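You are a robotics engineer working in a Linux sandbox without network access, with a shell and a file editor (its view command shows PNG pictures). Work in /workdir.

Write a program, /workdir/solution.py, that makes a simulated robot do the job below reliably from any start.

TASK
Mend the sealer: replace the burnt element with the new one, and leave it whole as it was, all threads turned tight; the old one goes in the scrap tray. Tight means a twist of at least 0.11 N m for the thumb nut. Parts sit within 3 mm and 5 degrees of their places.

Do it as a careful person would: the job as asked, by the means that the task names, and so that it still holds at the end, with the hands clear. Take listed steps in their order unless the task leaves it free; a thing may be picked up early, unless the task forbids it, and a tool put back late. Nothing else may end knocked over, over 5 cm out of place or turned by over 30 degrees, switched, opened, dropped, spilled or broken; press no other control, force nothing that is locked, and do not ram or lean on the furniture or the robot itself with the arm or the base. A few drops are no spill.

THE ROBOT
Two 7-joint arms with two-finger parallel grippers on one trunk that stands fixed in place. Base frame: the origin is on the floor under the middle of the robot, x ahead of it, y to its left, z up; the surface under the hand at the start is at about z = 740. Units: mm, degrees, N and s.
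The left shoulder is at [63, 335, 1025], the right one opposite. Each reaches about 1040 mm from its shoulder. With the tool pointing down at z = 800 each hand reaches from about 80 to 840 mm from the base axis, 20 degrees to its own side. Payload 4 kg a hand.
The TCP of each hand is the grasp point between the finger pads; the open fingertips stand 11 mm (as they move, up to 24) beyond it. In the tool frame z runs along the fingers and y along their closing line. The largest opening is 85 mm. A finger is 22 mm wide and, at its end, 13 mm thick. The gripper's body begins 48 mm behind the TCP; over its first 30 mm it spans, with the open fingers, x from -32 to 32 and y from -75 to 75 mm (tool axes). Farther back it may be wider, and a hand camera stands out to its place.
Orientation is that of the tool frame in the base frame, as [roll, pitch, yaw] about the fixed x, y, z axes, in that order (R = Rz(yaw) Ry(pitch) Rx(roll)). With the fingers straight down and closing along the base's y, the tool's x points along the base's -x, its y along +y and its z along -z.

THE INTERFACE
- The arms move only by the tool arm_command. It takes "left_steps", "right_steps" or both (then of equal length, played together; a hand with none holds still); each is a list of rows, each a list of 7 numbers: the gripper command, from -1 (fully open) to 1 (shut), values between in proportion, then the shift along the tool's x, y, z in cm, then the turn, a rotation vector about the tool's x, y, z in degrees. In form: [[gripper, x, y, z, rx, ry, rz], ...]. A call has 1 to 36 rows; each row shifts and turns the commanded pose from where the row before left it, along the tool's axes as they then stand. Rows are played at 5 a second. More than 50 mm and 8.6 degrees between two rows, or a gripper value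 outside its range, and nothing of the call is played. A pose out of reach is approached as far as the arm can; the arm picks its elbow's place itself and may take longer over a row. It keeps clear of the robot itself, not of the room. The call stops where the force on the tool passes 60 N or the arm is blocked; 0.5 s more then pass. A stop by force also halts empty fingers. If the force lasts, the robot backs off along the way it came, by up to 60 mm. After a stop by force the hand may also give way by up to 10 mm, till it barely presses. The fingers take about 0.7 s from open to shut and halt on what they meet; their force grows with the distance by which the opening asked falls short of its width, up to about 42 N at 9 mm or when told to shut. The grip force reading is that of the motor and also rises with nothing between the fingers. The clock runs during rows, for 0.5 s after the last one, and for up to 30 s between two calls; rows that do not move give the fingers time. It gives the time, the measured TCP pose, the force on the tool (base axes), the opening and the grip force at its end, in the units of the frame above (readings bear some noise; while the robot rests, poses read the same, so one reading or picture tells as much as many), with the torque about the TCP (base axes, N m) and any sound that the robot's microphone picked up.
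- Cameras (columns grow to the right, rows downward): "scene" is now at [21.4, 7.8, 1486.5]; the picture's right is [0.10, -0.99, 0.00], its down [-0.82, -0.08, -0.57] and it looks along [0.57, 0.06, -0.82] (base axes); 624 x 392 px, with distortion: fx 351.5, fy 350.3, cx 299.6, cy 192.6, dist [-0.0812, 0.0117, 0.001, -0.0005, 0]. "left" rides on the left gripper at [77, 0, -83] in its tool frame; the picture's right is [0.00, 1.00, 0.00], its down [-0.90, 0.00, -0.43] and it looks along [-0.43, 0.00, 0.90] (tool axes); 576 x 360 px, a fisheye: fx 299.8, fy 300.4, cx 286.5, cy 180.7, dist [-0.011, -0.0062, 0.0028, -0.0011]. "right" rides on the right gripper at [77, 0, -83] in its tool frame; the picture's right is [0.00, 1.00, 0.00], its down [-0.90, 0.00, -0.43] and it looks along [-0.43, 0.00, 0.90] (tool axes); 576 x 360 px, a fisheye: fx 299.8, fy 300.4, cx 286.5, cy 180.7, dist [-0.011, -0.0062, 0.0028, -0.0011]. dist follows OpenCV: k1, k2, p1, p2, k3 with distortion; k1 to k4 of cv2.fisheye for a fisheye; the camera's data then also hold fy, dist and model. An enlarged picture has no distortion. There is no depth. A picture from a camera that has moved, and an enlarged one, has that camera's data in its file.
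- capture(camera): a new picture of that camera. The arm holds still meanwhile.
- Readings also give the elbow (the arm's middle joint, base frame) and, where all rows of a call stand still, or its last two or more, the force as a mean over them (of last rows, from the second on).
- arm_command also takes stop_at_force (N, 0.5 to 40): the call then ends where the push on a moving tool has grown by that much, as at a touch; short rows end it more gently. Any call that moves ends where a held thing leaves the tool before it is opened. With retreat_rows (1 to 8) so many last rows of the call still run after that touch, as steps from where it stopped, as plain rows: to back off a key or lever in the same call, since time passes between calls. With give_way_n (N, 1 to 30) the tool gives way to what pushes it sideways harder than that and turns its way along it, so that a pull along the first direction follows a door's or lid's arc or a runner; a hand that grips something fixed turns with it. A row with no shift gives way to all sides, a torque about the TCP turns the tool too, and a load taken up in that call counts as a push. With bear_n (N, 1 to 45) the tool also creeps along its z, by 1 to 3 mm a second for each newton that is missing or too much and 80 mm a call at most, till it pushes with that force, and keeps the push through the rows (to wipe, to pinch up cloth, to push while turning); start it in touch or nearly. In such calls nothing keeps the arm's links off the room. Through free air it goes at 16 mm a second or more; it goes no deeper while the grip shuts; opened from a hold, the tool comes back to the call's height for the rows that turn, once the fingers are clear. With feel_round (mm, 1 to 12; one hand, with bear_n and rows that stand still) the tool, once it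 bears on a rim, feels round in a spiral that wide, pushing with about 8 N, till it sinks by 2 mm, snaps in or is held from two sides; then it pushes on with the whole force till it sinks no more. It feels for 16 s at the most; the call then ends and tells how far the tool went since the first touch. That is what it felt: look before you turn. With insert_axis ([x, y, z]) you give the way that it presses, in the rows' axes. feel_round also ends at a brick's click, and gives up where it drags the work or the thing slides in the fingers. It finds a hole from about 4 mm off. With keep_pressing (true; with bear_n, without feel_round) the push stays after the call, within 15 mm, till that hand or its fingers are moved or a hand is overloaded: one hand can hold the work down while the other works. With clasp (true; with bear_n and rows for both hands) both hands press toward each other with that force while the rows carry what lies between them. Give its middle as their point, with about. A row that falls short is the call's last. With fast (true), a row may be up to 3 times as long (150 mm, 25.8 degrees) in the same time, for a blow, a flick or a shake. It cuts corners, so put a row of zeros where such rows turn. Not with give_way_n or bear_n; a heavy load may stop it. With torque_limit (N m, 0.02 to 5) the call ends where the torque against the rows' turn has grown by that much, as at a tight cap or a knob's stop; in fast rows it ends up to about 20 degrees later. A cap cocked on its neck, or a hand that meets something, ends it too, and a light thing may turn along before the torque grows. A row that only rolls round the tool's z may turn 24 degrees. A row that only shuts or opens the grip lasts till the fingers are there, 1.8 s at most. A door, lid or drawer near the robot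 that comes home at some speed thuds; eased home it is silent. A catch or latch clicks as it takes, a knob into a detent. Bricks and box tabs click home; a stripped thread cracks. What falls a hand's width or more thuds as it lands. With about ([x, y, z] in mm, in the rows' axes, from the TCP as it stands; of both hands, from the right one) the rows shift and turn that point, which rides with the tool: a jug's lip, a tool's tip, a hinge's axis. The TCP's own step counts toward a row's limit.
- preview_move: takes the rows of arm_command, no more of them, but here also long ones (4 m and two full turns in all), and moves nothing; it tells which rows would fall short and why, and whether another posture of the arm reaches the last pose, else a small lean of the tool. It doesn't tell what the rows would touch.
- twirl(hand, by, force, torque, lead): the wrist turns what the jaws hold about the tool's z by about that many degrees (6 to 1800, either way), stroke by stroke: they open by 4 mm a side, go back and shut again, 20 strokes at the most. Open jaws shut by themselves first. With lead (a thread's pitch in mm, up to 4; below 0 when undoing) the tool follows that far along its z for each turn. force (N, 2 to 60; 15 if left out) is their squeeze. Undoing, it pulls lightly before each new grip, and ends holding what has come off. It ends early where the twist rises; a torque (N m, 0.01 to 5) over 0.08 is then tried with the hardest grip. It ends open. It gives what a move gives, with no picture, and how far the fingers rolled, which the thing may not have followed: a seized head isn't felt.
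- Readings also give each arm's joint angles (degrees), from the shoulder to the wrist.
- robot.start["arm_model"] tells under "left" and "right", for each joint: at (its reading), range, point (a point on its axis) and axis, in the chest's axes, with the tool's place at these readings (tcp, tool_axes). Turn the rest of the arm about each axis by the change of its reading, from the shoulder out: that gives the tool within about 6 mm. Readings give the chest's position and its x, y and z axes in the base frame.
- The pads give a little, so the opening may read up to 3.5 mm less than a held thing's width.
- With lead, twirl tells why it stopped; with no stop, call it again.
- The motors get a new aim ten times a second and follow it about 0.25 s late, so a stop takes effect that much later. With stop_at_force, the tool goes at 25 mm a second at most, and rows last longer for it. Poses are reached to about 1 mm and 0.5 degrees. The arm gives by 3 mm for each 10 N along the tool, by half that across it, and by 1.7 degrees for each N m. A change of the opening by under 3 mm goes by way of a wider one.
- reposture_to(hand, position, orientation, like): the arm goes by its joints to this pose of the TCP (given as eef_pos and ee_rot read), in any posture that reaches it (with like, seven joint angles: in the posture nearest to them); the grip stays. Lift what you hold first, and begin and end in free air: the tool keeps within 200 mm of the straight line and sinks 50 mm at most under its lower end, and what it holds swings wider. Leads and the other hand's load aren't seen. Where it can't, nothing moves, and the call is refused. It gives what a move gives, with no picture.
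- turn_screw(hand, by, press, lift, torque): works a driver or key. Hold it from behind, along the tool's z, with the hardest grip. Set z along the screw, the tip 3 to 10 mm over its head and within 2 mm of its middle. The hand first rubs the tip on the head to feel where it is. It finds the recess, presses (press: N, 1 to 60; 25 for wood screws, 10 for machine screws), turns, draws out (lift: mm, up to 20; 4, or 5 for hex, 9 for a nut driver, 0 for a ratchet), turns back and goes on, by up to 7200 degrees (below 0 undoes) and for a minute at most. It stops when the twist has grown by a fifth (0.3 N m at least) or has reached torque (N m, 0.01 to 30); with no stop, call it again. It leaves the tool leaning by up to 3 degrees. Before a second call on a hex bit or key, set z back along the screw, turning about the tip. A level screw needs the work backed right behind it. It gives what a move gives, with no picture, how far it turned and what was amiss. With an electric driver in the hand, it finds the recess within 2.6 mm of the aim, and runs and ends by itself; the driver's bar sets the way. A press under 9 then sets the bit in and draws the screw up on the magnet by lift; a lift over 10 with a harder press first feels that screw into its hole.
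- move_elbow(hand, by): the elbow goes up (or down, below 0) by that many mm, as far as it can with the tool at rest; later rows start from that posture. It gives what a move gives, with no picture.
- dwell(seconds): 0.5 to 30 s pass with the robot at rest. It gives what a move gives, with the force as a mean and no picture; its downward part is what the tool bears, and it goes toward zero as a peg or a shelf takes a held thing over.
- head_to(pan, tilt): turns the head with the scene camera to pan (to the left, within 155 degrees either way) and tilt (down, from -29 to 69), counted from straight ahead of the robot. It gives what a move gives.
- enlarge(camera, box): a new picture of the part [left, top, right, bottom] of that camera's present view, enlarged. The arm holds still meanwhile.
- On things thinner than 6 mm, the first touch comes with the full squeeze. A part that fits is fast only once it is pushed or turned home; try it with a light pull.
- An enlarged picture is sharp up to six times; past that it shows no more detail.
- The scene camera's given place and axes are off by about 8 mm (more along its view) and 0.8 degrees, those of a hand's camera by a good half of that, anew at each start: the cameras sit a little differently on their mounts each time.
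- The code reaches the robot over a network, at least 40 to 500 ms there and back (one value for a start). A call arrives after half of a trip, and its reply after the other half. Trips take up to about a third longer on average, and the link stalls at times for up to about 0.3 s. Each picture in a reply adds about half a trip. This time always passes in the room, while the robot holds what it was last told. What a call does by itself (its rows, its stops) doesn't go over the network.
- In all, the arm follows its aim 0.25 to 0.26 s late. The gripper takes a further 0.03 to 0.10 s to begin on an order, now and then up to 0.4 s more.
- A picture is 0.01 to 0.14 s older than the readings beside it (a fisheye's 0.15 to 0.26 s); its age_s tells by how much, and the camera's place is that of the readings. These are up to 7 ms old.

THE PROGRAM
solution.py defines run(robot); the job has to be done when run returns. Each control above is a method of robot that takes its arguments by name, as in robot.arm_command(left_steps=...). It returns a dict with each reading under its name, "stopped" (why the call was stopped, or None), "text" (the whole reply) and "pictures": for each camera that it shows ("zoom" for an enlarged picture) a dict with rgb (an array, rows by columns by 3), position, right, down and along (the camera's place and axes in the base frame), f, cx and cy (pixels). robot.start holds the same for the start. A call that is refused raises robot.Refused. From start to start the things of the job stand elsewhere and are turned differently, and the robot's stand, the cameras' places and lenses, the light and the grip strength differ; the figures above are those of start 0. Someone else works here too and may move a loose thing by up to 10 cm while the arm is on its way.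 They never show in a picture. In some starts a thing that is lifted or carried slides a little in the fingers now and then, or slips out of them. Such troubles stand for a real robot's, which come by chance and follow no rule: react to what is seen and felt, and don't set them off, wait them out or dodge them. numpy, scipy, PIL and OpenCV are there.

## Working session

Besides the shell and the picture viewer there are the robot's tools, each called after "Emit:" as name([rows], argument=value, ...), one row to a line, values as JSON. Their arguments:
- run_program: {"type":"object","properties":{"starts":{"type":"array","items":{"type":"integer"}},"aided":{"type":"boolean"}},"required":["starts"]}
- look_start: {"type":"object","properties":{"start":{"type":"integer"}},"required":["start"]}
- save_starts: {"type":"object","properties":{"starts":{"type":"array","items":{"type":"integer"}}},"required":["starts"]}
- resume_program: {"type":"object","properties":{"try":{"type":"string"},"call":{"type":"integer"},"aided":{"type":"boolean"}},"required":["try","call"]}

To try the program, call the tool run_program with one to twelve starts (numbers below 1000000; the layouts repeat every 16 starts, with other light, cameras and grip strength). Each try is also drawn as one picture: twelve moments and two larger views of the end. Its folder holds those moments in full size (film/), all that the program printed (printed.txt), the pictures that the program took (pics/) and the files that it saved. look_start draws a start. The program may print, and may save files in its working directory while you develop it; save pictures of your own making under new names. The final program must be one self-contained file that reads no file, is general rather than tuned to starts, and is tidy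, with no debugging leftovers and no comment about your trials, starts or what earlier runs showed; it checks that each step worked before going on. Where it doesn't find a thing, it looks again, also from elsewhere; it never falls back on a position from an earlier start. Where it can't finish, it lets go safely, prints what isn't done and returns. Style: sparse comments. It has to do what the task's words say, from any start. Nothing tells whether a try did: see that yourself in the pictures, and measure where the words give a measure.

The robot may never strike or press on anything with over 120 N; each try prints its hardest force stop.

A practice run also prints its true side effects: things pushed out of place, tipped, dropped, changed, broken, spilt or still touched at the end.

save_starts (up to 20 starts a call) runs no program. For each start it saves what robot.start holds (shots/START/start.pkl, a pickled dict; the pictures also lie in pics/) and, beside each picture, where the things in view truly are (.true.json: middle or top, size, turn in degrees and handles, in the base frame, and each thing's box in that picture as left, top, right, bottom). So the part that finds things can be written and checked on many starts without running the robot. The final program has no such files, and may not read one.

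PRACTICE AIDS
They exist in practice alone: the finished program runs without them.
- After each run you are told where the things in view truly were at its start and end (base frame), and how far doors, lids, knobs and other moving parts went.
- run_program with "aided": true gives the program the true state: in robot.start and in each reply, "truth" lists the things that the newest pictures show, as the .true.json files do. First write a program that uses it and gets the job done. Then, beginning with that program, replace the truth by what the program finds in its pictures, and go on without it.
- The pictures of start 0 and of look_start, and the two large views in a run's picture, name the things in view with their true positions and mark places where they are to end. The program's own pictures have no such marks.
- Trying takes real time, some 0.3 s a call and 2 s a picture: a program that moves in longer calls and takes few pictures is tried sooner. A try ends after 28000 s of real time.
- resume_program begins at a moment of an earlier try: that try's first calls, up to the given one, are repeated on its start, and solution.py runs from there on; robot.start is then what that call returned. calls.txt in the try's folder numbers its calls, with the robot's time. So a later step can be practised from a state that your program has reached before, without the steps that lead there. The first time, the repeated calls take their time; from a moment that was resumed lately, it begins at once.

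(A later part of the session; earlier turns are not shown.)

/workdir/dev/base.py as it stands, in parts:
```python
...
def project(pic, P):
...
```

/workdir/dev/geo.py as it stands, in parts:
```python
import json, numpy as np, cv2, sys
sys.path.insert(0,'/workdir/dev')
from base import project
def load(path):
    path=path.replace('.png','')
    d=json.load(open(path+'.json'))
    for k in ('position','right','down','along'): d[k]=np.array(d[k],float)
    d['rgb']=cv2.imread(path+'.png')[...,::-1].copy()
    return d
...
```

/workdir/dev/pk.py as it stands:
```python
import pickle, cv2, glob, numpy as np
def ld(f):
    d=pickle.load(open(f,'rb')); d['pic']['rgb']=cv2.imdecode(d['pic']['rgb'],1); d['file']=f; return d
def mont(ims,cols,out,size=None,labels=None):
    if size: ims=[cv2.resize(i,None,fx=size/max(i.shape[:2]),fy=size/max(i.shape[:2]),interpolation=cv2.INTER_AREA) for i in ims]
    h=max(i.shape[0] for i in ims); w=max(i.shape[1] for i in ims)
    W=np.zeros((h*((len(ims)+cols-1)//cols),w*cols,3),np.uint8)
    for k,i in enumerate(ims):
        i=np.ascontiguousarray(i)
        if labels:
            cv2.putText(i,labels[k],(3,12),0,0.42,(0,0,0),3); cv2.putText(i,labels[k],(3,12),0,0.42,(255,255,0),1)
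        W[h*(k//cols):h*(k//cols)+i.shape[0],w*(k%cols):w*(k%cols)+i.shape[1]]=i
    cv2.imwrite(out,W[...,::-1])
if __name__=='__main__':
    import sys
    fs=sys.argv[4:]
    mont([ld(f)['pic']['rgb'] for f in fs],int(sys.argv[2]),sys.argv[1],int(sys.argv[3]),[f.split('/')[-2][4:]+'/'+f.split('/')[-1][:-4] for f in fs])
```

View /workdir/tmp/a.png

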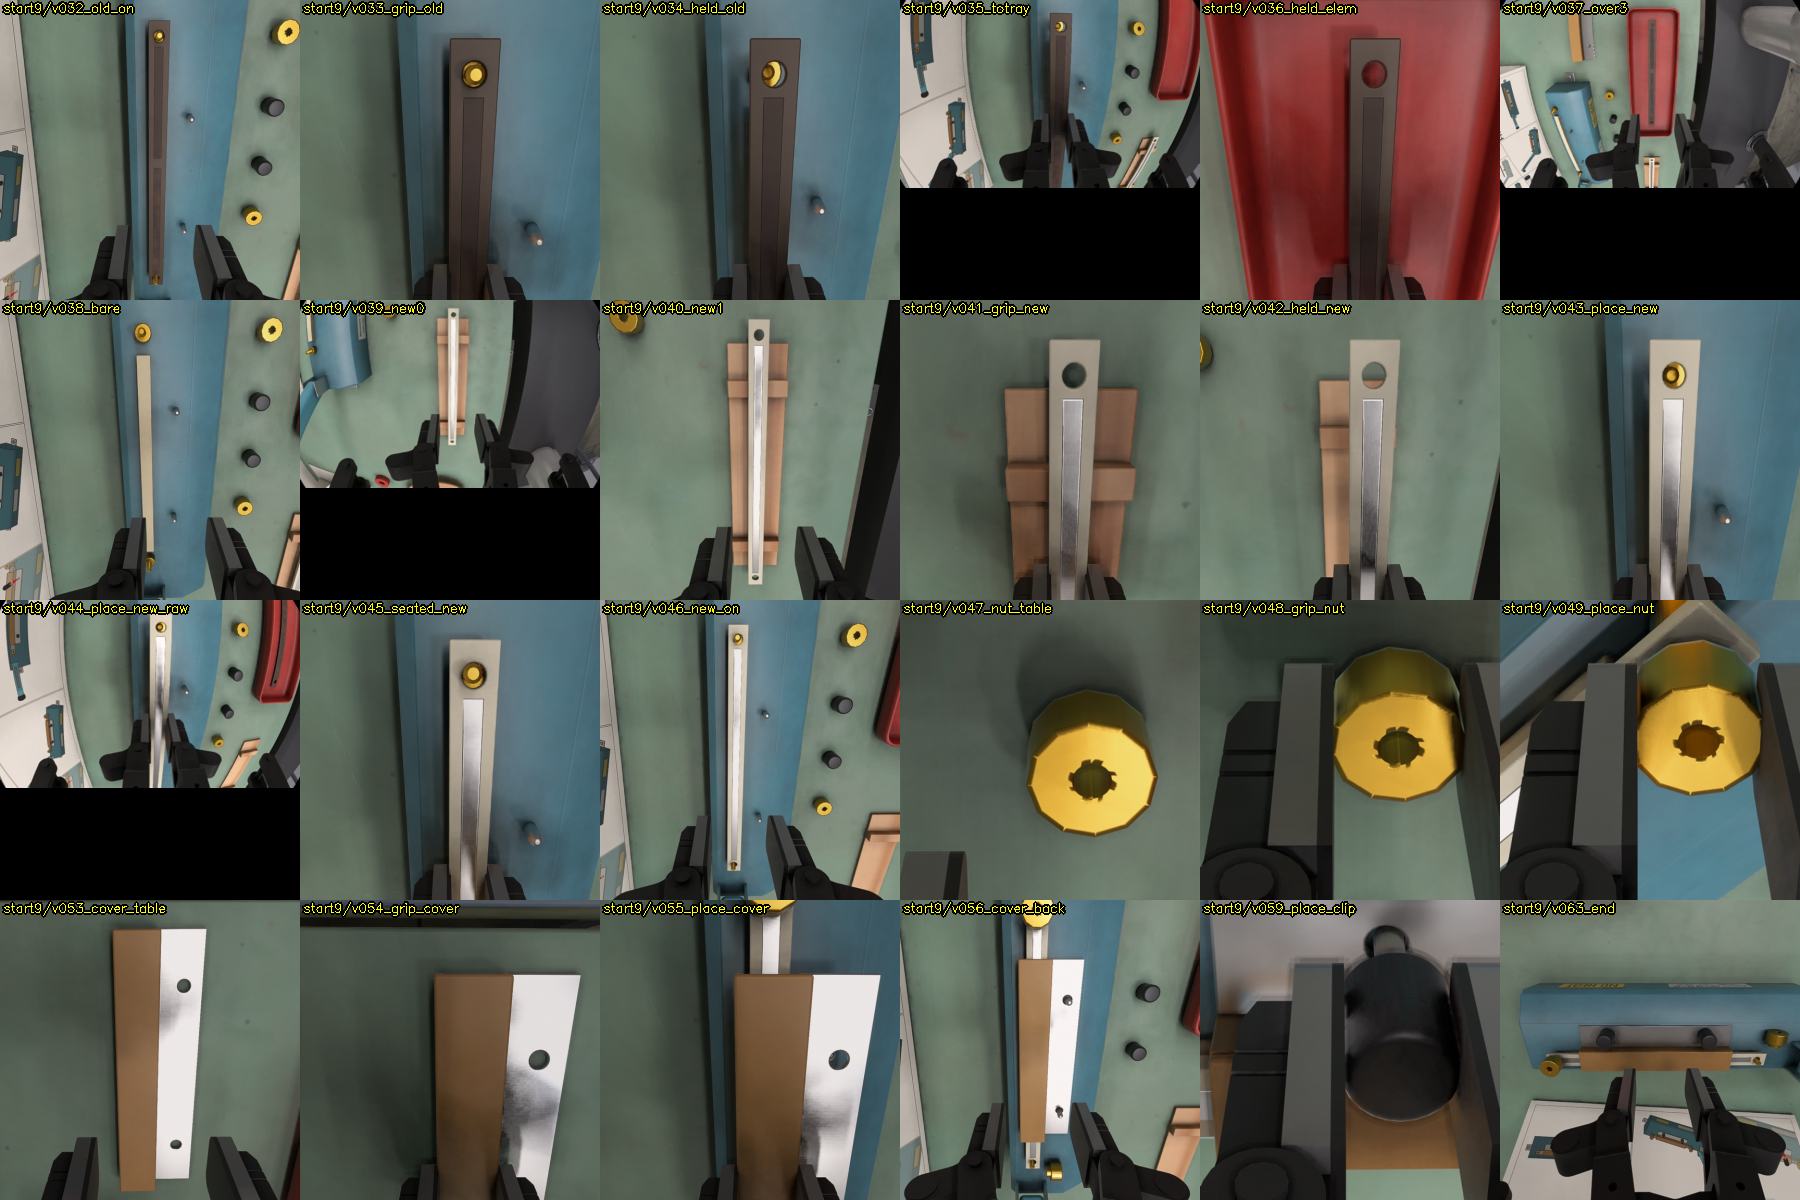

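View /workdir/tmp/b.png

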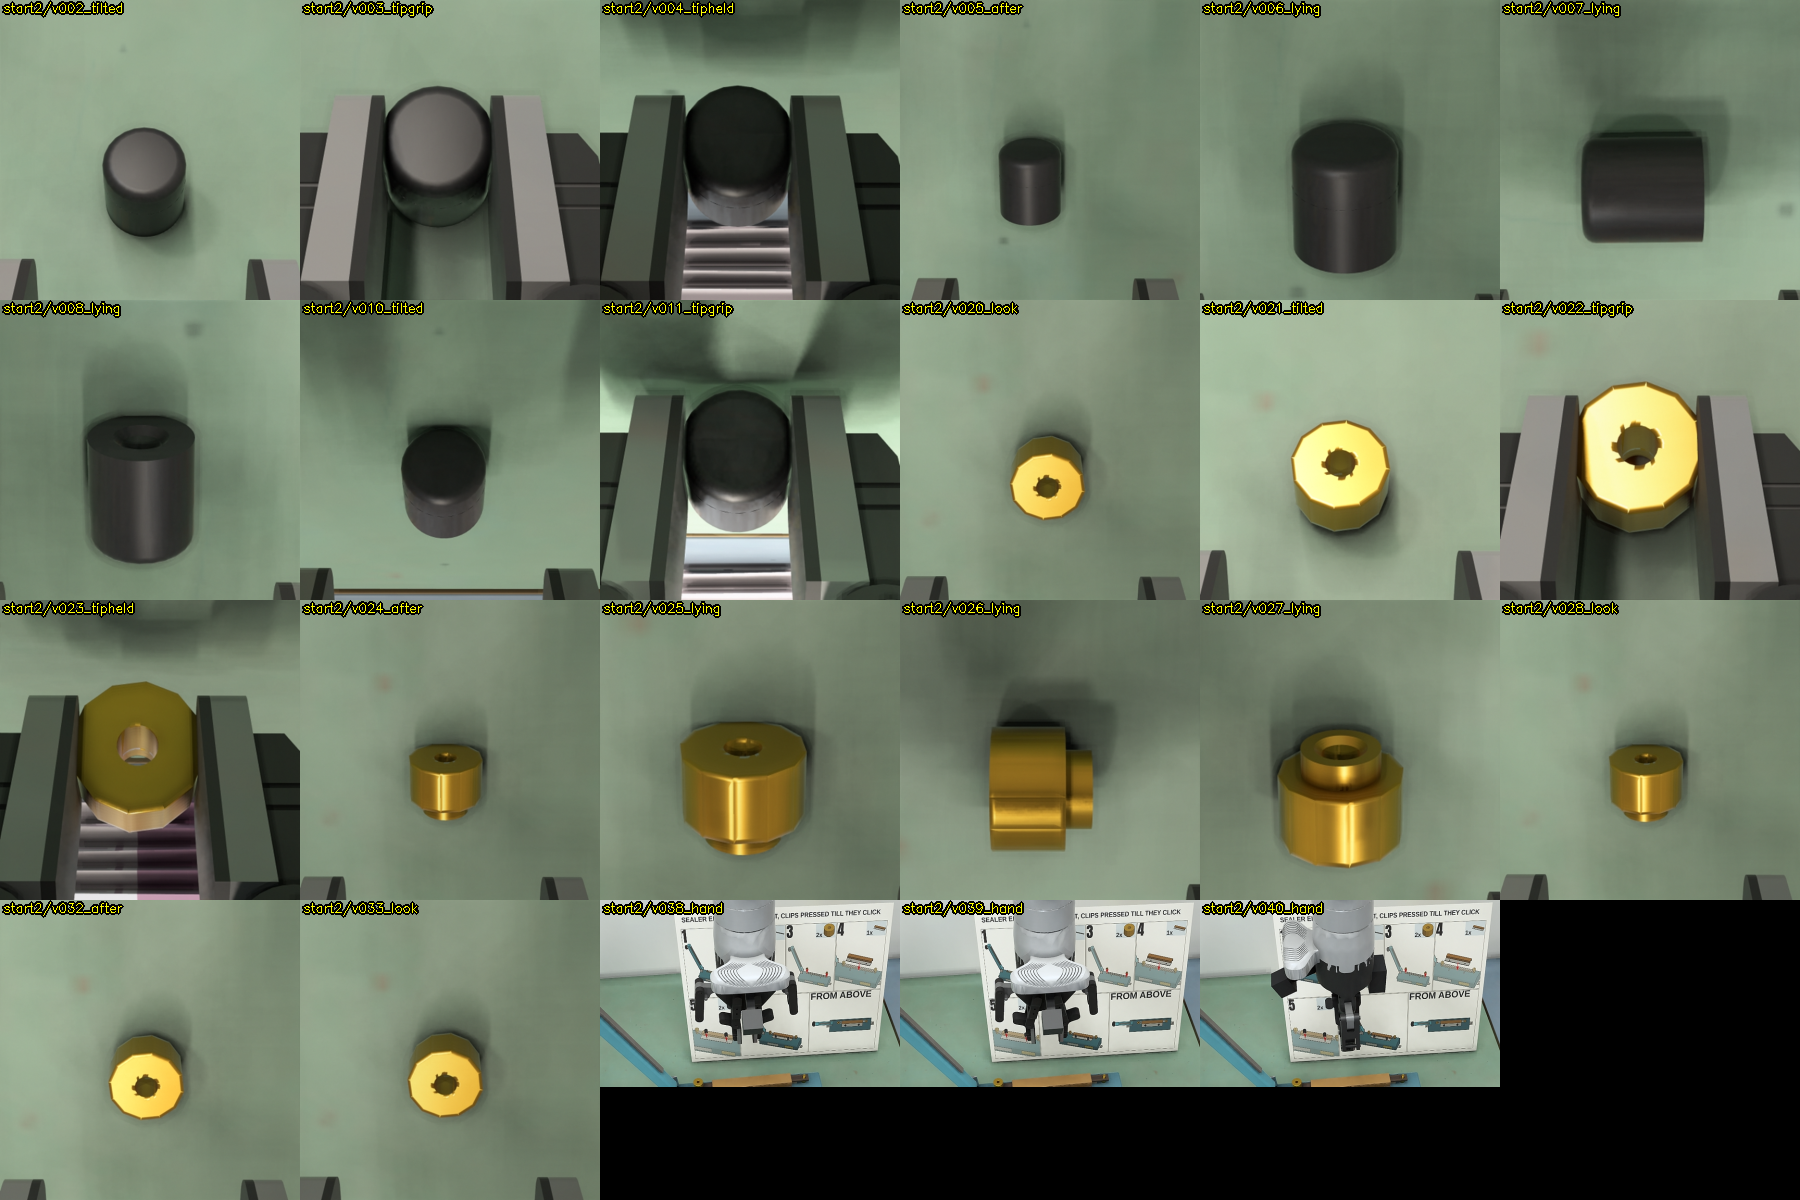

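```bash
cd /workdir; python - <<'E'
import sys; sys.path.insert(0,'dev')
from pk import *
d=ld('runs/008_start9/v002_cal0.pkl'); p=d['pic']
print({k:v for k,v in p.items() if k!='rgb'}); print(d['p'],d['gap'])
d=ld('runs/008_start9/v001_over.pkl'); p=d['pic']
print({k:v for k,v in p.items() if k!='rgb'})
for t in d['truth']: print(t)
import json
for s in range(16):
    T=json.load(open(glob.glob(f'shots/{s}/pics/*scene*.true.json')[0]))
    T=T if isinstance(T,list) else T.get('things',T)
    o={t['name']:t for t in T}
    C=np.array(o['burnt element']['centre'])
    if s==0: print(list(o))
    print(s,C[:2],[(n[:9],(np.array(t.get('centre',t.get('top')))-C)[:2].round().tolist(),t.get('yaw')) for n,t in o.items() if n in('new element','scrap tray') or 'leaf' in n or 'card' in n or 'sheet' in n])
E
head -c 1500 runs/008_start9/calls.txt; ls runs/008_start9/pics | head; ls runs/008_start9/pics | wc -l
```

```text
{'position': array([378.5, -60.5, 994.1]), 'right': array([ 1.6e-03,  1.0e+00, -3.0e-04]), 'down': array([ 0.9023, -0.0013,  0.4311]), 'along': array([ 4.311e-01, -9.000e-04, -9.023e-01]), 'f': 399.4, 'cx': 286.7, 'cy': 276.1, 'age_s': 0.184}
[455.2 -59.7 910.2] 85.3
{'position': array([ 321.7, -101.8, 1184.8]), 'right': array([ 1.3e-03,  1.0e+00, -4.0e-04]), 'down': array([ 0.9022, -0.001 ,  0.4314]), 'along': array([ 0.4314, -0.001 , -0.9022]), 'f': 299.8, 'cx': 286.5, 'cy': 180.7, 'fy': 300.4, 'dist': array([-0.011 , -0.0062,  0.0028, -0.0011]), 'model': 'fisheye', 'age_s': 0.18}
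{'name': 'new element', 'centre': [285.0, 125.0, 756.0], 'size': [226.0, 14.0, 4.0], 'yaw': -90.0, 'tilt': 0, 'foot_top_z': [754.0, 758.0]}
{'name': 'element cover', 'centre': [472.0, -60.0, 805.0], 'size': [156.0, 46.0, 15.0], 'yaw': -90.0, 'tilt': 0, 'foot_top_z': [798.0, 813.0]}
{'name': 'thumb nut', 'centre': [484.0, 44.0, 818.0], 'size': [19.0, 19.0, 15.0], 'yaw': -90.0, 'tilt': 0, 'foot_top_z': [810.0, 825.0]}
{'name': 'cover clip', 'centre': [459.0, -10.0, 810.0], 'size': [16.0, 16.0, 18.0], 'yaw': -90.0, 'tilt': 0, 'foot_top_z': [801.0, 819.0]}
{'name': 'thumb nut', 'centre': [484.0, -164.0, 818.0], 'size': [19.0, 19.0, 15.0], 'yaw': -90.0, 'tilt': 0, 'foot_top_z': [810.0, 825.0]}
{'name': 'cover clip', 'centre': [459.0, -110.0, 810.0], 'size': [16.0, 16.0, 18.0], 'yaw': -90.0, 'tilt': 0, 'foot_top_z': [801.0, 819.0]}
{'name': 'burnt element', 'centre': [484.0, -60.0, 808.0], 'size': [226.0, 14.0, 4.0], 'yaw': -90.0, 'tilt': 0, 'foot_top_z': [806.0, 810.0]}
{'name': 'scrap tray', 'top': [285.0, -205.0, 744.0], 'size': [264.0, 84.0], 'yaw': -90.0}
{'name': 'scrap tray', 'centre': [285.0, -205.0, 752.0], 'size': [270.0, 90.0, 25.0], 'yaw': -90.0, 'tilt': 0, 'foot_top_z': [740.0, 765.0]}
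{'name': 'leaflet', 'centre': [706.0, -47.0, 873.0], 'size': [420.0, 193.0, 265.0], 'yaw': -95.0, 'tilt': 0, 'foot_top_z': [740.0, 1005.0]}
{'name': 'hardboard flange', 'centre': [325.0, 440.0, 761.0], 'size': [164.0, 164.0, 42.0], 'yaw': -90.0, 'tilt': 180, 'foot_top_z': [740.0, 782.0]}
['new element', 'element cover', 'thumb nut', 'cover clip', 'burnt element', 'scrap tray']
0 [584. -10.] [('new eleme', [-199.0, 185.0], -90.0), ('scrap tra', [-199.0, -145.0], -90.0)]
1 [484. -60.] [('new eleme', [-199.0, 185.0], -90.0), ('scrap tra', [-199.0, -145.0], -90.0), ('leaflet', [190.0, -12.0], -99.0)]
2 [484. -60.] [('new eleme', [-199.0, 185.0], -90.0), ('scrap tra', [-199.0, -145.0], -90.0)]
3 [634.  40.] [('new eleme', [-199.0, 185.0], -90.0), ('scrap tra', [-199.0, -145.0], -90.0)]
4 [ 634. -110.] [('new eleme', [-199.0, 185.0], -90.0), ('scrap tra', [-199.0, -145.0], -90.0)]
5 [634.  40.] [('new eleme', [-199.0, 185.0], -90.0), ('scrap tra', [-199.0, -145.0], -90.0)]
6 [534.  40.] [('new eleme', [-199.0, 185.0], -90.0), ('scrap tra', [-199.0, -145.0], -90.0), ('leaflet', [242.0, -47.0], -102.0)]
7 [634. -60.] [('new eleme', [-199.0, 185.0], -90.0), ('scrap tra', [-199.0, -145.0], -90.0)]
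8 [534. -60.] [('new eleme', [-199.0, 185.0], -90.0), ('scrap tra', [-199.0, -145.0], -90.0)]
9 [484. -60.] [('new eleme', [-199.0, 185.0], -90.0), ('scrap tra', [-199.0, -145.0], -90.0)]
10 [534. -10.] [('new eleme', [-199.0, 185.0], -90.0), ('scrap tra', [-199.0, -145.0], -90.0)]
11 [584. -60.] [('new eleme', [-199.0, 185.0], -90.0), ('scrap tra', [-199.0, -145.0], -90.0)]
12 [634. -10.] [('new eleme', [-199.0, 185.0], -90.0), ('scrap tra', [-199.0, -145.0], -90.0)]
13 [634. -60.] [('new eleme', [-199.0, 185.0], -90.0), ('scrap tra', [-199.0, -145.0], -90.0)]
14 [584.  90.] [('new eleme', [-199.0, 185.0], -90.0), ('scrap tra', [-199.0, -145.0], -90.0)]
15 [634.  40.] [('new eleme', [-199.0, 185.0], -90.0), ('scrap tra', [-199.0, -145.0], -90.0)]
1 3.7 s arm_command
2 5.2 s arm_command
3 5.4 s capture
4 5.7 s capture
5 8.0 s arm_command
6 8.2 s enlarge
7 11.0 s arm_command
8 11.2 s enlarge
9 15.7 s arm_command
10 15.9 s enlarge
11 19.5 s arm_command
12 19.7 s enlarge
13 25.2 s arm_command
14 25.4 s enlarge
15 27.0 s arm_command
16 30.9 s arm_command
17 31.1 s enlarge
18 32.6 s arm_command
19 34.1 s arm_command
20 35.6 s arm_command
21 35.8 s enlarge
22 38.3 s arm_command
23 38.5 s enlarge
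24 40.1 s arm_command
25 41.9 s arm_command
26 42.1 s enlarge
27 44.2 s arm_command
28 45.3 s arm_command
29 46.8 s arm_command
30 47.0 s enlarge
31 48.2 s arm_command
32 50.0 s arm_command
33 51.7 s arm_command
34 51.9 s enlarge
35 53.4 s arm_command
36 54.9 s arm_command
37 56.0 s arm_command
38 57.1 s arm_command
39 58.2 s arm_command
40 59.3 s arm_command
41 60.5 s arm_command
42 62.0 s arm_command
43 62.2 s enlarge
44 64.6 s arm_command
45 64.8 s enlarge
46 66.5 s arm_command
47 68.2 s arm_command
48 68.4 s enlarge
49 70.4 s arm_command
50 71.5 s arm_command
51 73.0 s arm_command
52 73.2 s enlarge
53 74.3 s arm_command
54 76.0 s arm_command
55 77.1 s arm_command
56 78.6 s arm_command
57 86.5 s arm_command
58 87.5 s arm_command
59 87.7 s enlarge
60 89.5 s arm_command
61 91.0 s arm_command
62 92.1 s arm_command
63 93.2 s arm_command
64 94.3 s arm_command
65 95.5 s arm_command
66 96.6 s arm_command
67 97.7 s arm_command
68 98.8 s arm_command
69 100.3 s arm_command
70 100.5 s enlarge
71 102.9 s arm_command
72 103.2 s enlarge
73 105.000_left.json
000_left.png
000_right.json
000_right.png
000_scene.json
000_scene.png
004_right.json
004_right.png
005_scene.json
005_scene.png
134
```

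```bash
cd /workdir; python - <<'E'
import sys; sys.path.insert(0,'dev')
from pk import *
from base import project
ims=[]
for n in ('v038','v039','v040'):
    d=ld(glob.glob(f'runs/009_start2/{n}*')[0]); im=cv2.resize(d['pic']['rgb'],None,fx=2.5,fy=2.5,interpolation=cv2.INTER_CUBIC)
    g=d['gap']
    B=[(-11,11,g/2,g/2+13,4,24),(-14,14,g/2,g/2+21,-14,4),(-20,20,0,g/2+35,-32,-14),(-20,20,0,68,-48,-32),(-32,32,0,75,-78,-48),(-60,100,0,45,-130,-70)]
    for x0,x1,y0,y1,z0,z1 in B:
        for sg in (1,-1):
            c=np.array([[x,sg*y,z] for x in(x0,x1) for y in(y0,y1) for z in(z0,z1)])
            uv=(project(d['pic'],c@d['R'].T+d['p'])+.5)*2.5
            cv2.polylines(im,[cv2.convexHull(uv.astype(np.int32))],True,(255,0,0),1)
    u,v=((project(d['pic'],d['p'])[0]+.5)*2.5).astype(int)
    ims.append(im[max(v-620,0):v+100,u-300:u+300])
mont(ims,3,'tmp/a.png')
E
```

```text
(no output)
```

View /workdir/tmp/a.png

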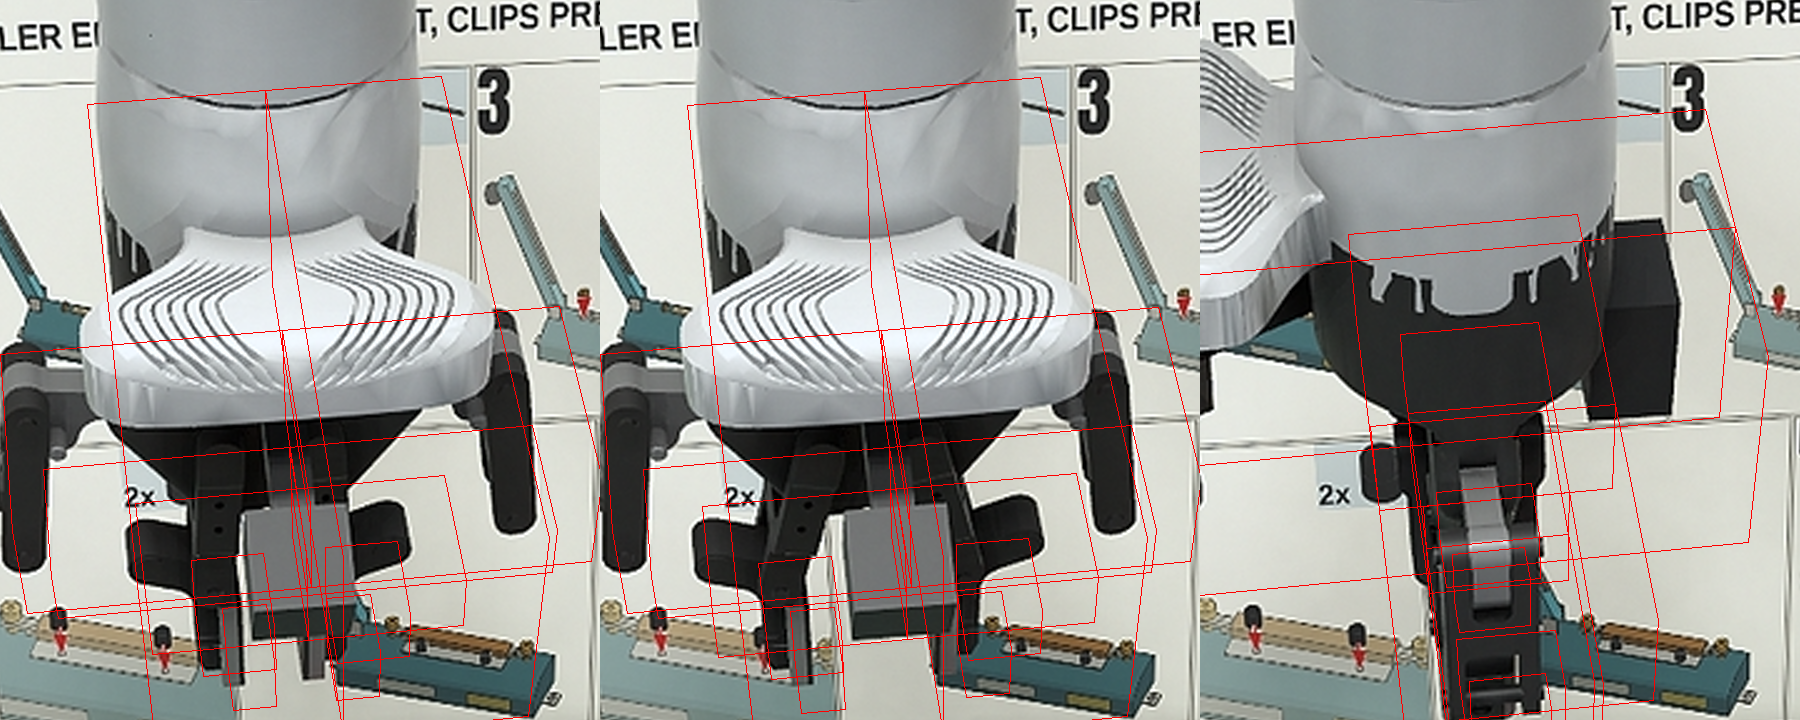

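```bash
cd /workdir; mkdir -p src; cat > src/10_geometry.py <<'E'
"""Replace the burnt element of a bag sealer, using the right arm and its hand camera."""
import cv2
import numpy as np
from scipy.spatial.transform import Rotation as Rot

# ---------------------------------------------------------------- geometry (mm, degrees, 4x4 poses)

inv = np.linalg.inv
norm = np.linalg.norm


def pose(place=(0, 0, 0), axes=np.eye(3)):
    T = np.eye(4)
    T[:3, :3], T[:3, 3] = axes, place
    return T


def shift(x=0, y=0, z=0):
    return pose((x, y, z))


def turn(x=0, y=0, z=0):
    return pose(axes=Rot.from_rotvec([x, y, z], degrees=True).as_matrix())


def nudge(d):
    return shift(*d[:3]) @ turn(*d[3:])


def apply(T, points):
    return np.asarray(points, float) @ T[:3, :3].T + T[:3, 3]


def heading(v):
    return np.degrees(np.arctan2(v[1], v[0]))


def between(a, b):
    return np.degrees(np.arccos(np.clip(np.dot(a, b) / norm(a) / norm(b), -1, 1)))


def grid(*spans, step):
    axes = [np.linspace(a, b, int(np.ceil((b - a) / step)) + 1) for a, b in spans]
    return np.stack(np.meshgrid(*axes, indexing='ij'), -1).reshape(-1, len(spans))


def solid(xs, ys, zs, radius=0.0):
    """A box with rounded upright edges: (pose, half sizes, radius)."""
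    spans = np.array([xs, ys, zs], float)
    return shift(*spans.mean(1)), np.abs(spans[:, 1] - spans[:, 0]) / 2, radius


def moved(T, solids):
    return [(T @ M, half, radius) for M, half, radius in solids]


def distance(solids, points):
    """Signed distance from each point to the nearest solid."""
    best = np.full(np.shape(points)[:-1], 1e3)
    for M, half, radius in solids:
        q = np.abs(apply(inv(M), points)) - half
        a, b, c = q[..., 0] + radius, q[..., 1] + radius, q[..., 2]
        side = np.hypot(np.maximum(a, 0), np.maximum(b, 0)) + np.minimum(np.maximum(a, b), 0) - radius
        d = np.hypot(np.maximum(side, 0), np.maximum(c, 0)) + np.minimum(np.maximum(side, c), 0)
        best = np.minimum(best, d)
    return best


# An edge sample is a row: point, tangent, the normals of its two faces, and 1 if it shows only as an outline.

def line(a, b, first, second, step, smooth=0):
    a, b = np.array(a, float), np.array(b, float)
    n = max(2, int(norm(b - a) / step))
    return np.array([[*(a + (b - a) * (k + 0.5) / n), *((b - a) / norm(b - a)), *first, *second, smooth]
                     for k in range(n)])


def box_edges(xs, ys, zs, step=4):
    spans, rows = (xs, ys, zs), []
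    for k in range(3):
        i, j = (k + 1) % 3, (k + 2) % 3
        for u in (0, 1):
            for v in (0, 1):
                ends = np.zeros((2, 3))
                ends[:, k], ends[:, i], ends[:, j] = spans[k], spans[i][u], spans[j][v]
                length = norm(ends[1] - ends[0])
                if length > 5:
                    normals = np.eye(3)[i] * (2 * u - 1), np.eye(3)[j] * (2 * v - 1)
                    rows.append(line(*ends, *normals, min(step, length / 12)))
    return np.vstack(rows)


def lathe_edges(profile, count=32):
    """Edges of a round body; the profile (radius, height) runs from the bottom face to the top face."""
    profile, rows = np.array(profile, float), []
    run = np.diff(profile, axis=0)
    normals = np.vstack([[0, -1], run[:, ::-1] * [1, -1] / norm(run, axis=1)[:, None], [0, 1]])
    spin = lambda rz, a: [rz[0] * np.cos(a), rz[0] * np.sin(a), rz[1]]
    for a in np.arange(count) * 2 * np.pi / count:
        for k, point in enumerate(profile):
            smooth = normals[k] @ normals[k + 1] > 0.5
            rows.append([*spin(point, a), -np.sin(a), np.cos(a), 0, *spin(normals[k], a), *spin(normals[k + 1], a), smooth])
        for k in np.flatnonzero(run[:, 0] == 0):
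            faces = spin((1, 0), a - np.pi / count), spin((1, 0), a + np.pi / count)
            rows += list(line(spin(profile[k], a), spin(profile[k + 1], a), *faces, 1.6, 1))
    return np.array(rows)


def hole_edges(x, y, z, radius, up=1):
    return np.array([[x + radius * np.cos(a), y + radius * np.sin(a), z, -np.sin(a), np.cos(a), 0, 0, 0, up, 0, 0, up, 0]
                     for a in np.arange(16) * np.pi / 8])


def moved_edges(T, edges):
    return np.hstack([apply(T, edges[:, :3]), *(edges[:, k:k + 3] @ T[:3, :3].T for k in (3, 6, 9)), edges[:, 12:]])
E
cat > tmp/v0.py <<'E'
exec(open('/workdir/src/10_geometry.py').read())
import sys,glob; sys.path.insert(0,'/workdir/dev')
from pk import ld,mont
CAMERA=shift(77,0,-83)
def hand_solids(gap):
    g=gap/2; out=[solid((-20,20),(-g-35,g+35),(-32,-14)),solid((-20,20),(-68,68),(-48,-32)),solid((-32,32),(-75,75),(-80,-48))]
    for s in (1,-1): out+=[solid((-12,12),(s*g,s*(g+13)),(4,25)),solid((-14,14),(s*g,s*(g+21)),(-14,4))]
    return out
class View:
    def __init__(s,pic,tool,gap):
        s.pic,s.tool,s.gap=pic,tool,gap
        s.rel=inv(tool)@pose(pic['position'],np.stack([pic['right'],pic['down'],pic['along']],1))
        s.focal=np.array([pic['f'],pic.get('fy',pic['f'])]); s.centre=np.array([pic['cx'],pic['cy']])
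        rgb=cv2.GaussianBlur(pic['rgb'].astype(np.float32),(0,0),0.8)
        s.lab=cv2.cvtColor(rgb/255,cv2.COLOR_RGB2Lab)*np.float32([1,1.5,1.5]); s.size=np.array(rgb.shape[1::-1])
        s.mount=np.eye(4)
    def eye(s,mount=None): return s.tool@CAMERA@(s.mount if mount is None else mount)@inv(CAMERA)@s.rel
    def pixels(s,P,mount=None):
        q=apply(inv(s.eye(mount)),P)
        if s.pic.get('model')=='fisheye':
            r=norm(q[...,:2],axis=-1)+1e-9; th=np.arctan2(r,q[...,2])
            k=th*np.polyval([*s.pic['dist'][::-1],1],th**2)/r
        else: k=1/np.maximum(q[...,2],1)
        return s.centre+s.focal*q[...,:2]*k[...,None]
    def visible(s,E,solids):
        to=s.eye()[:3,3]-E[:,:3]; to/=norm(to,axis=1)[:,None]
        a,b=(to*E[:,6:9]).sum(1)>0,(to*E[:,9:12]).sum(1)>0
        ok=np.where(E[:,12]>0,a!=b,a|b); uv=s.pixels(E[:,:3])
        ok&=((uv>3)&(uv<s.size-4)).all(1); k=np.flatnonzero(ok)
        ray=E[k,None,:3]+to[k,None]*np.geomspace(1,250,40)[:,None]
        return k[distance(solids+moved(s.tool,hand_solids(s.gap)),ray).min(1)>-0.3]
    def edges(s,E,reach):
        uv=s.pixels(E[:,:3]); t=s.pixels(E[:,:3]+0.1*E[:,3:6])-uv; t/=norm(t,axis=1)[:,None]+1e-9; n=t[:,::-1]*[1,-1]
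        scale=s.focal[0]/norm(E[:,:3]-s.eye()[:3,3],axis=1)
        width=np.maximum(reach*scale,1.2); pitch=np.maximum(width/12,0.5); k=np.arange(-24,25)
        blur=np.maximum(pitch,0.08*scale).clip(0.8)
        def sample(d):
            tot=0
            for j in (-1,0,1):
                at=(uv+j*t*np.maximum(0.25*scale,1)[:,None])[:,None]+n[:,None]*(pitch[:,None]*k+d[:,None])[...,None]
                tot=tot+cv2.remap(s.lab,at.astype(np.float32),None,cv2.INTER_LINEAR,borderMode=cv2.BORDER_REPLICATE)
            return tot/3
        g=norm(sample(blur)-sample(-blur),axis=2)
        peak=(g[:,1:-1]>=g[:,:-2])&(g[:,1:-1]>g[:,2:])
        merit=peak*np.sqrt(g[:,1:-1])*np.exp(-0.5*(pitch[:,None]*k[1:-1]/width[:,None])**2)
        j=merit.argmax(1)+1; i=np.arange(len(j)); a,b,c=g[i,j-1],g[i,j],g[i,j+1]
        off=pitch*(k[j]+np.clip(0.5*(a-c)/(a-2*b+c-1e-9),-.5,.5))
        return uv+n*off[:,None],n,np.minimum(scale,4),np.clip(b/6,0,1)**2*(merit.max(1)>0),off/scale
def fit(views,edges,solids,T,free,reaches=(2,1.2,.7,.4),free_mount=(0,)*6):
    sig=np.array([*free,*free_mount],float); on=np.flatnonzero(sig); x=np.zeros(12); mount=views[0].mount
    for reach in reaches:
        Tx=T@nudge(x[:6]); E=moved_edges(Tx,edges); obs=[]
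        for v in views:
            v.mount=mount@nudge(x[6:]); k=v.visible(E,moved(Tx,solids))
            if len(k): obs.append((v,edges[k,:3],*v.edges(E[k],reach)))
        def res(x):
            Tx,M=T@nudge(x[:6]),mount@nudge(x[6:])
            return np.concatenate([((v.pixels(apply(Tx,P),M)-uv)*n).sum(1)/sc for v,P,uv,n,sc,w,_ in obs])
        W=np.concatenate([o[5] for o in obs]); r=res(x)
        J=np.stack([(res(x+0.01*np.eye(12)[i])-r)/0.01 for i in on],1); d=np.zeros(len(on))
        for soft in (reach,reach/2,reach/2,reach/2):
            w=W/(1+((r+J@d)/soft)**2)**2/0.5**2
            d=-np.linalg.solve(J.T@(J*w[:,None])+np.diag(sig[on]**-2.),J.T@(w*r)+x[on]/sig[on]**2)
        x[on]+=d
    for v in views: v.mount=mount@nudge(x[6:])
    r=res(x)
    return T@nudge(x[:6]),np.mean(W*np.exp(-.5*(r/.35)**2)),x,obs
def draw(v,E,solids,k=1.):
    im=cv2.resize(v.pic['rgb'],None,fx=k,fy=k,interpolation=cv2.INTER_CUBIC); i=v.visible(E,solids)
    for u in (v.pixels(E[i,:3])+.5)*k-.5: cv2.circle(im,tuple((u*16).round().astype(int)),14,(255,0,255),-1,cv2.LINE_AA,4)
    return im
NUT=np.vstack([lathe_edges([(6,0),(6,4),(9.35,4),(9.35,15)]),hole_edges(0,0,15,3.2),hole_edges(0,0,0,4,-1)]); NUTS=[solid((-9.3,9.3),(-9.3,9.3),(4,15),9.3),solid((-6,6),(-6,6),(0,4),6)]
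CLIP=np.vstack([lathe_edges([(8,0),(8,16),(7.4,17.4),(6,18)]),hole_edges(0,0,0,4,-1)]); CLIPS=[solid((-8,8),(-8,8),(0,17),8)]
COVERS=[solid((-12,11),(-78,78),(0,15)),solid((-35,-12),(-78,78),(0,3))]
COVER=np.vstack([box_edges((-12,11),(-78,78),(0,15)),box_edges((-35,-12),(-78,78),(0,3))])
parts=[(shift(0,y,70),NUT,NUTS) for y in(-104,104)]+[(shift(-25,y,61),CLIP,CLIPS) for y in(-50,50)]+[(shift(0,0,58),COVER,COVERS)]
SE=np.vstack([moved_edges(T,E) for T,E,S in parts]); SS=sum([moved(T,S) for T,E,S in parts],[])+[solid((-7,7),(-113,113),(58,70))]
def view(f):
    d=ld(f); v=View(d['pic'],pose(d['p'],d['R']),d['gap']); v.truth=d['truth']; v.tag=d['tag']; v.file=f; return v
def centre(run):
    t=ld(glob.glob(run+'/v001*')[0])['truth']; return np.array([x for x in t if x['name']=='burnt element'][0]['centre'])*[1,1,0]+[0,0,740]
if __name__=='__main__':
    import time,pickle
    np.set_printoptions(precision=2,suppress=True,linewidth=200); M={}
    for run in sorted(glob.glob('/workdir/runs/008_*')):
        vs=[view(f) for f in sorted(glob.glob(run+'/*cal*'))]; C=centre(run); t=time.time()
        T,q,x,obs=fit(vs,SE,SS,shift(*C),(20,20,10,0,0,5),(8,6,4,3,2,1.2,.7,.4,.4),(5,5,5,.6,.6,.6))
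        print(run[-8:],len(vs),round(q,2),x,round(time.time()-t,1)); M[run]=vs[0].mount
        if run.endswith('t9'): mont([draw(v,moved_edges(T,SE),moved(T,SS),1.6) for v in vs[:2]+vs[3:]],2,'/workdir/tmp/a.png')
    pickle.dump(M,open('/workdir/tmp/mounts.pkl','wb'))
E
python tmp/v0.py
```

```text
Traceback (most recent call last):
  File "/workdir/tmp/v0.py", line 86, in <module>
    vs=[view(f) for f in sorted(glob.glob(run+'/*cal*'))]; C=centre(run); t=time.time()
        ~~~~^^^
  File "/workdir/tmp/v0.py", line 79, in view
    d=ld(f); v=View(d['pic'],pose(d['p'],d['R']),d['gap']); v.truth=d['truth']; v.tag=d['tag']; v.file=f; return v
  File "/workdir/dev/pk.py", line 3, in ld
    d=pickle.load(open(f,'rb')); d['pic']['rgb']=cv2.imdecode(d['pic']['rgb'],1); d['file']=f; return d
_pickle.UnpicklingError: could not find MARK
```

```bash
cd /workdir; sed -i "s#/\*cal\*'#/*cal?.pkl'#" tmp/v0.py; python tmp/v0.py
```

```text
8_start0 5 0.66 [ 1.42  0.18  0.54  0.    0.    0.26 -4.83  5.08  2.27 -0.   -0.21 -0.66] 2.1
8_start1 5 0.68 [ 0.67  0.62  0.86  0.    0.    0.35 -5.46 -3.76  2.24  0.14 -0.67 -0.39] 2.1
_start12 5 0.71 [ 1.11  0.47  1.04  0.    0.    0.23 -5.5   2.95 11.71 -0.11 -0.09 -0.27] 2.8
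_start14 5 0.61 [ 0.73  0.88  0.55  0.    0.    0.29 -0.33  1.7   2.04 -0.05  0.39 -0.1 ] 2.3
8_start3 5 0.65 [-0.64 -0.76  0.12  0.    0.   -0.3   4.22 -3.34  2.52 -0.54 -0.1  -0.56] 2.1
8_start4 5 0.62 [-0.36  0.43  1.2   0.    0.   -0.46  0.14  6.54  0.56  0.06 -0.   -0.02] 2.2
8_start6 5 0.66 [ 1.32  0.04  0.56  0.    0.    0.02  2.24  6.68  4.13 -0.18  0.1   0.19] 2.1
8_start9 5 0.69 [ 0.45 -1.11  0.81  0.    0.   -0.02  2.69 -7.9  -3.27 -0.41 -0.09 -0.02] 2.0
```

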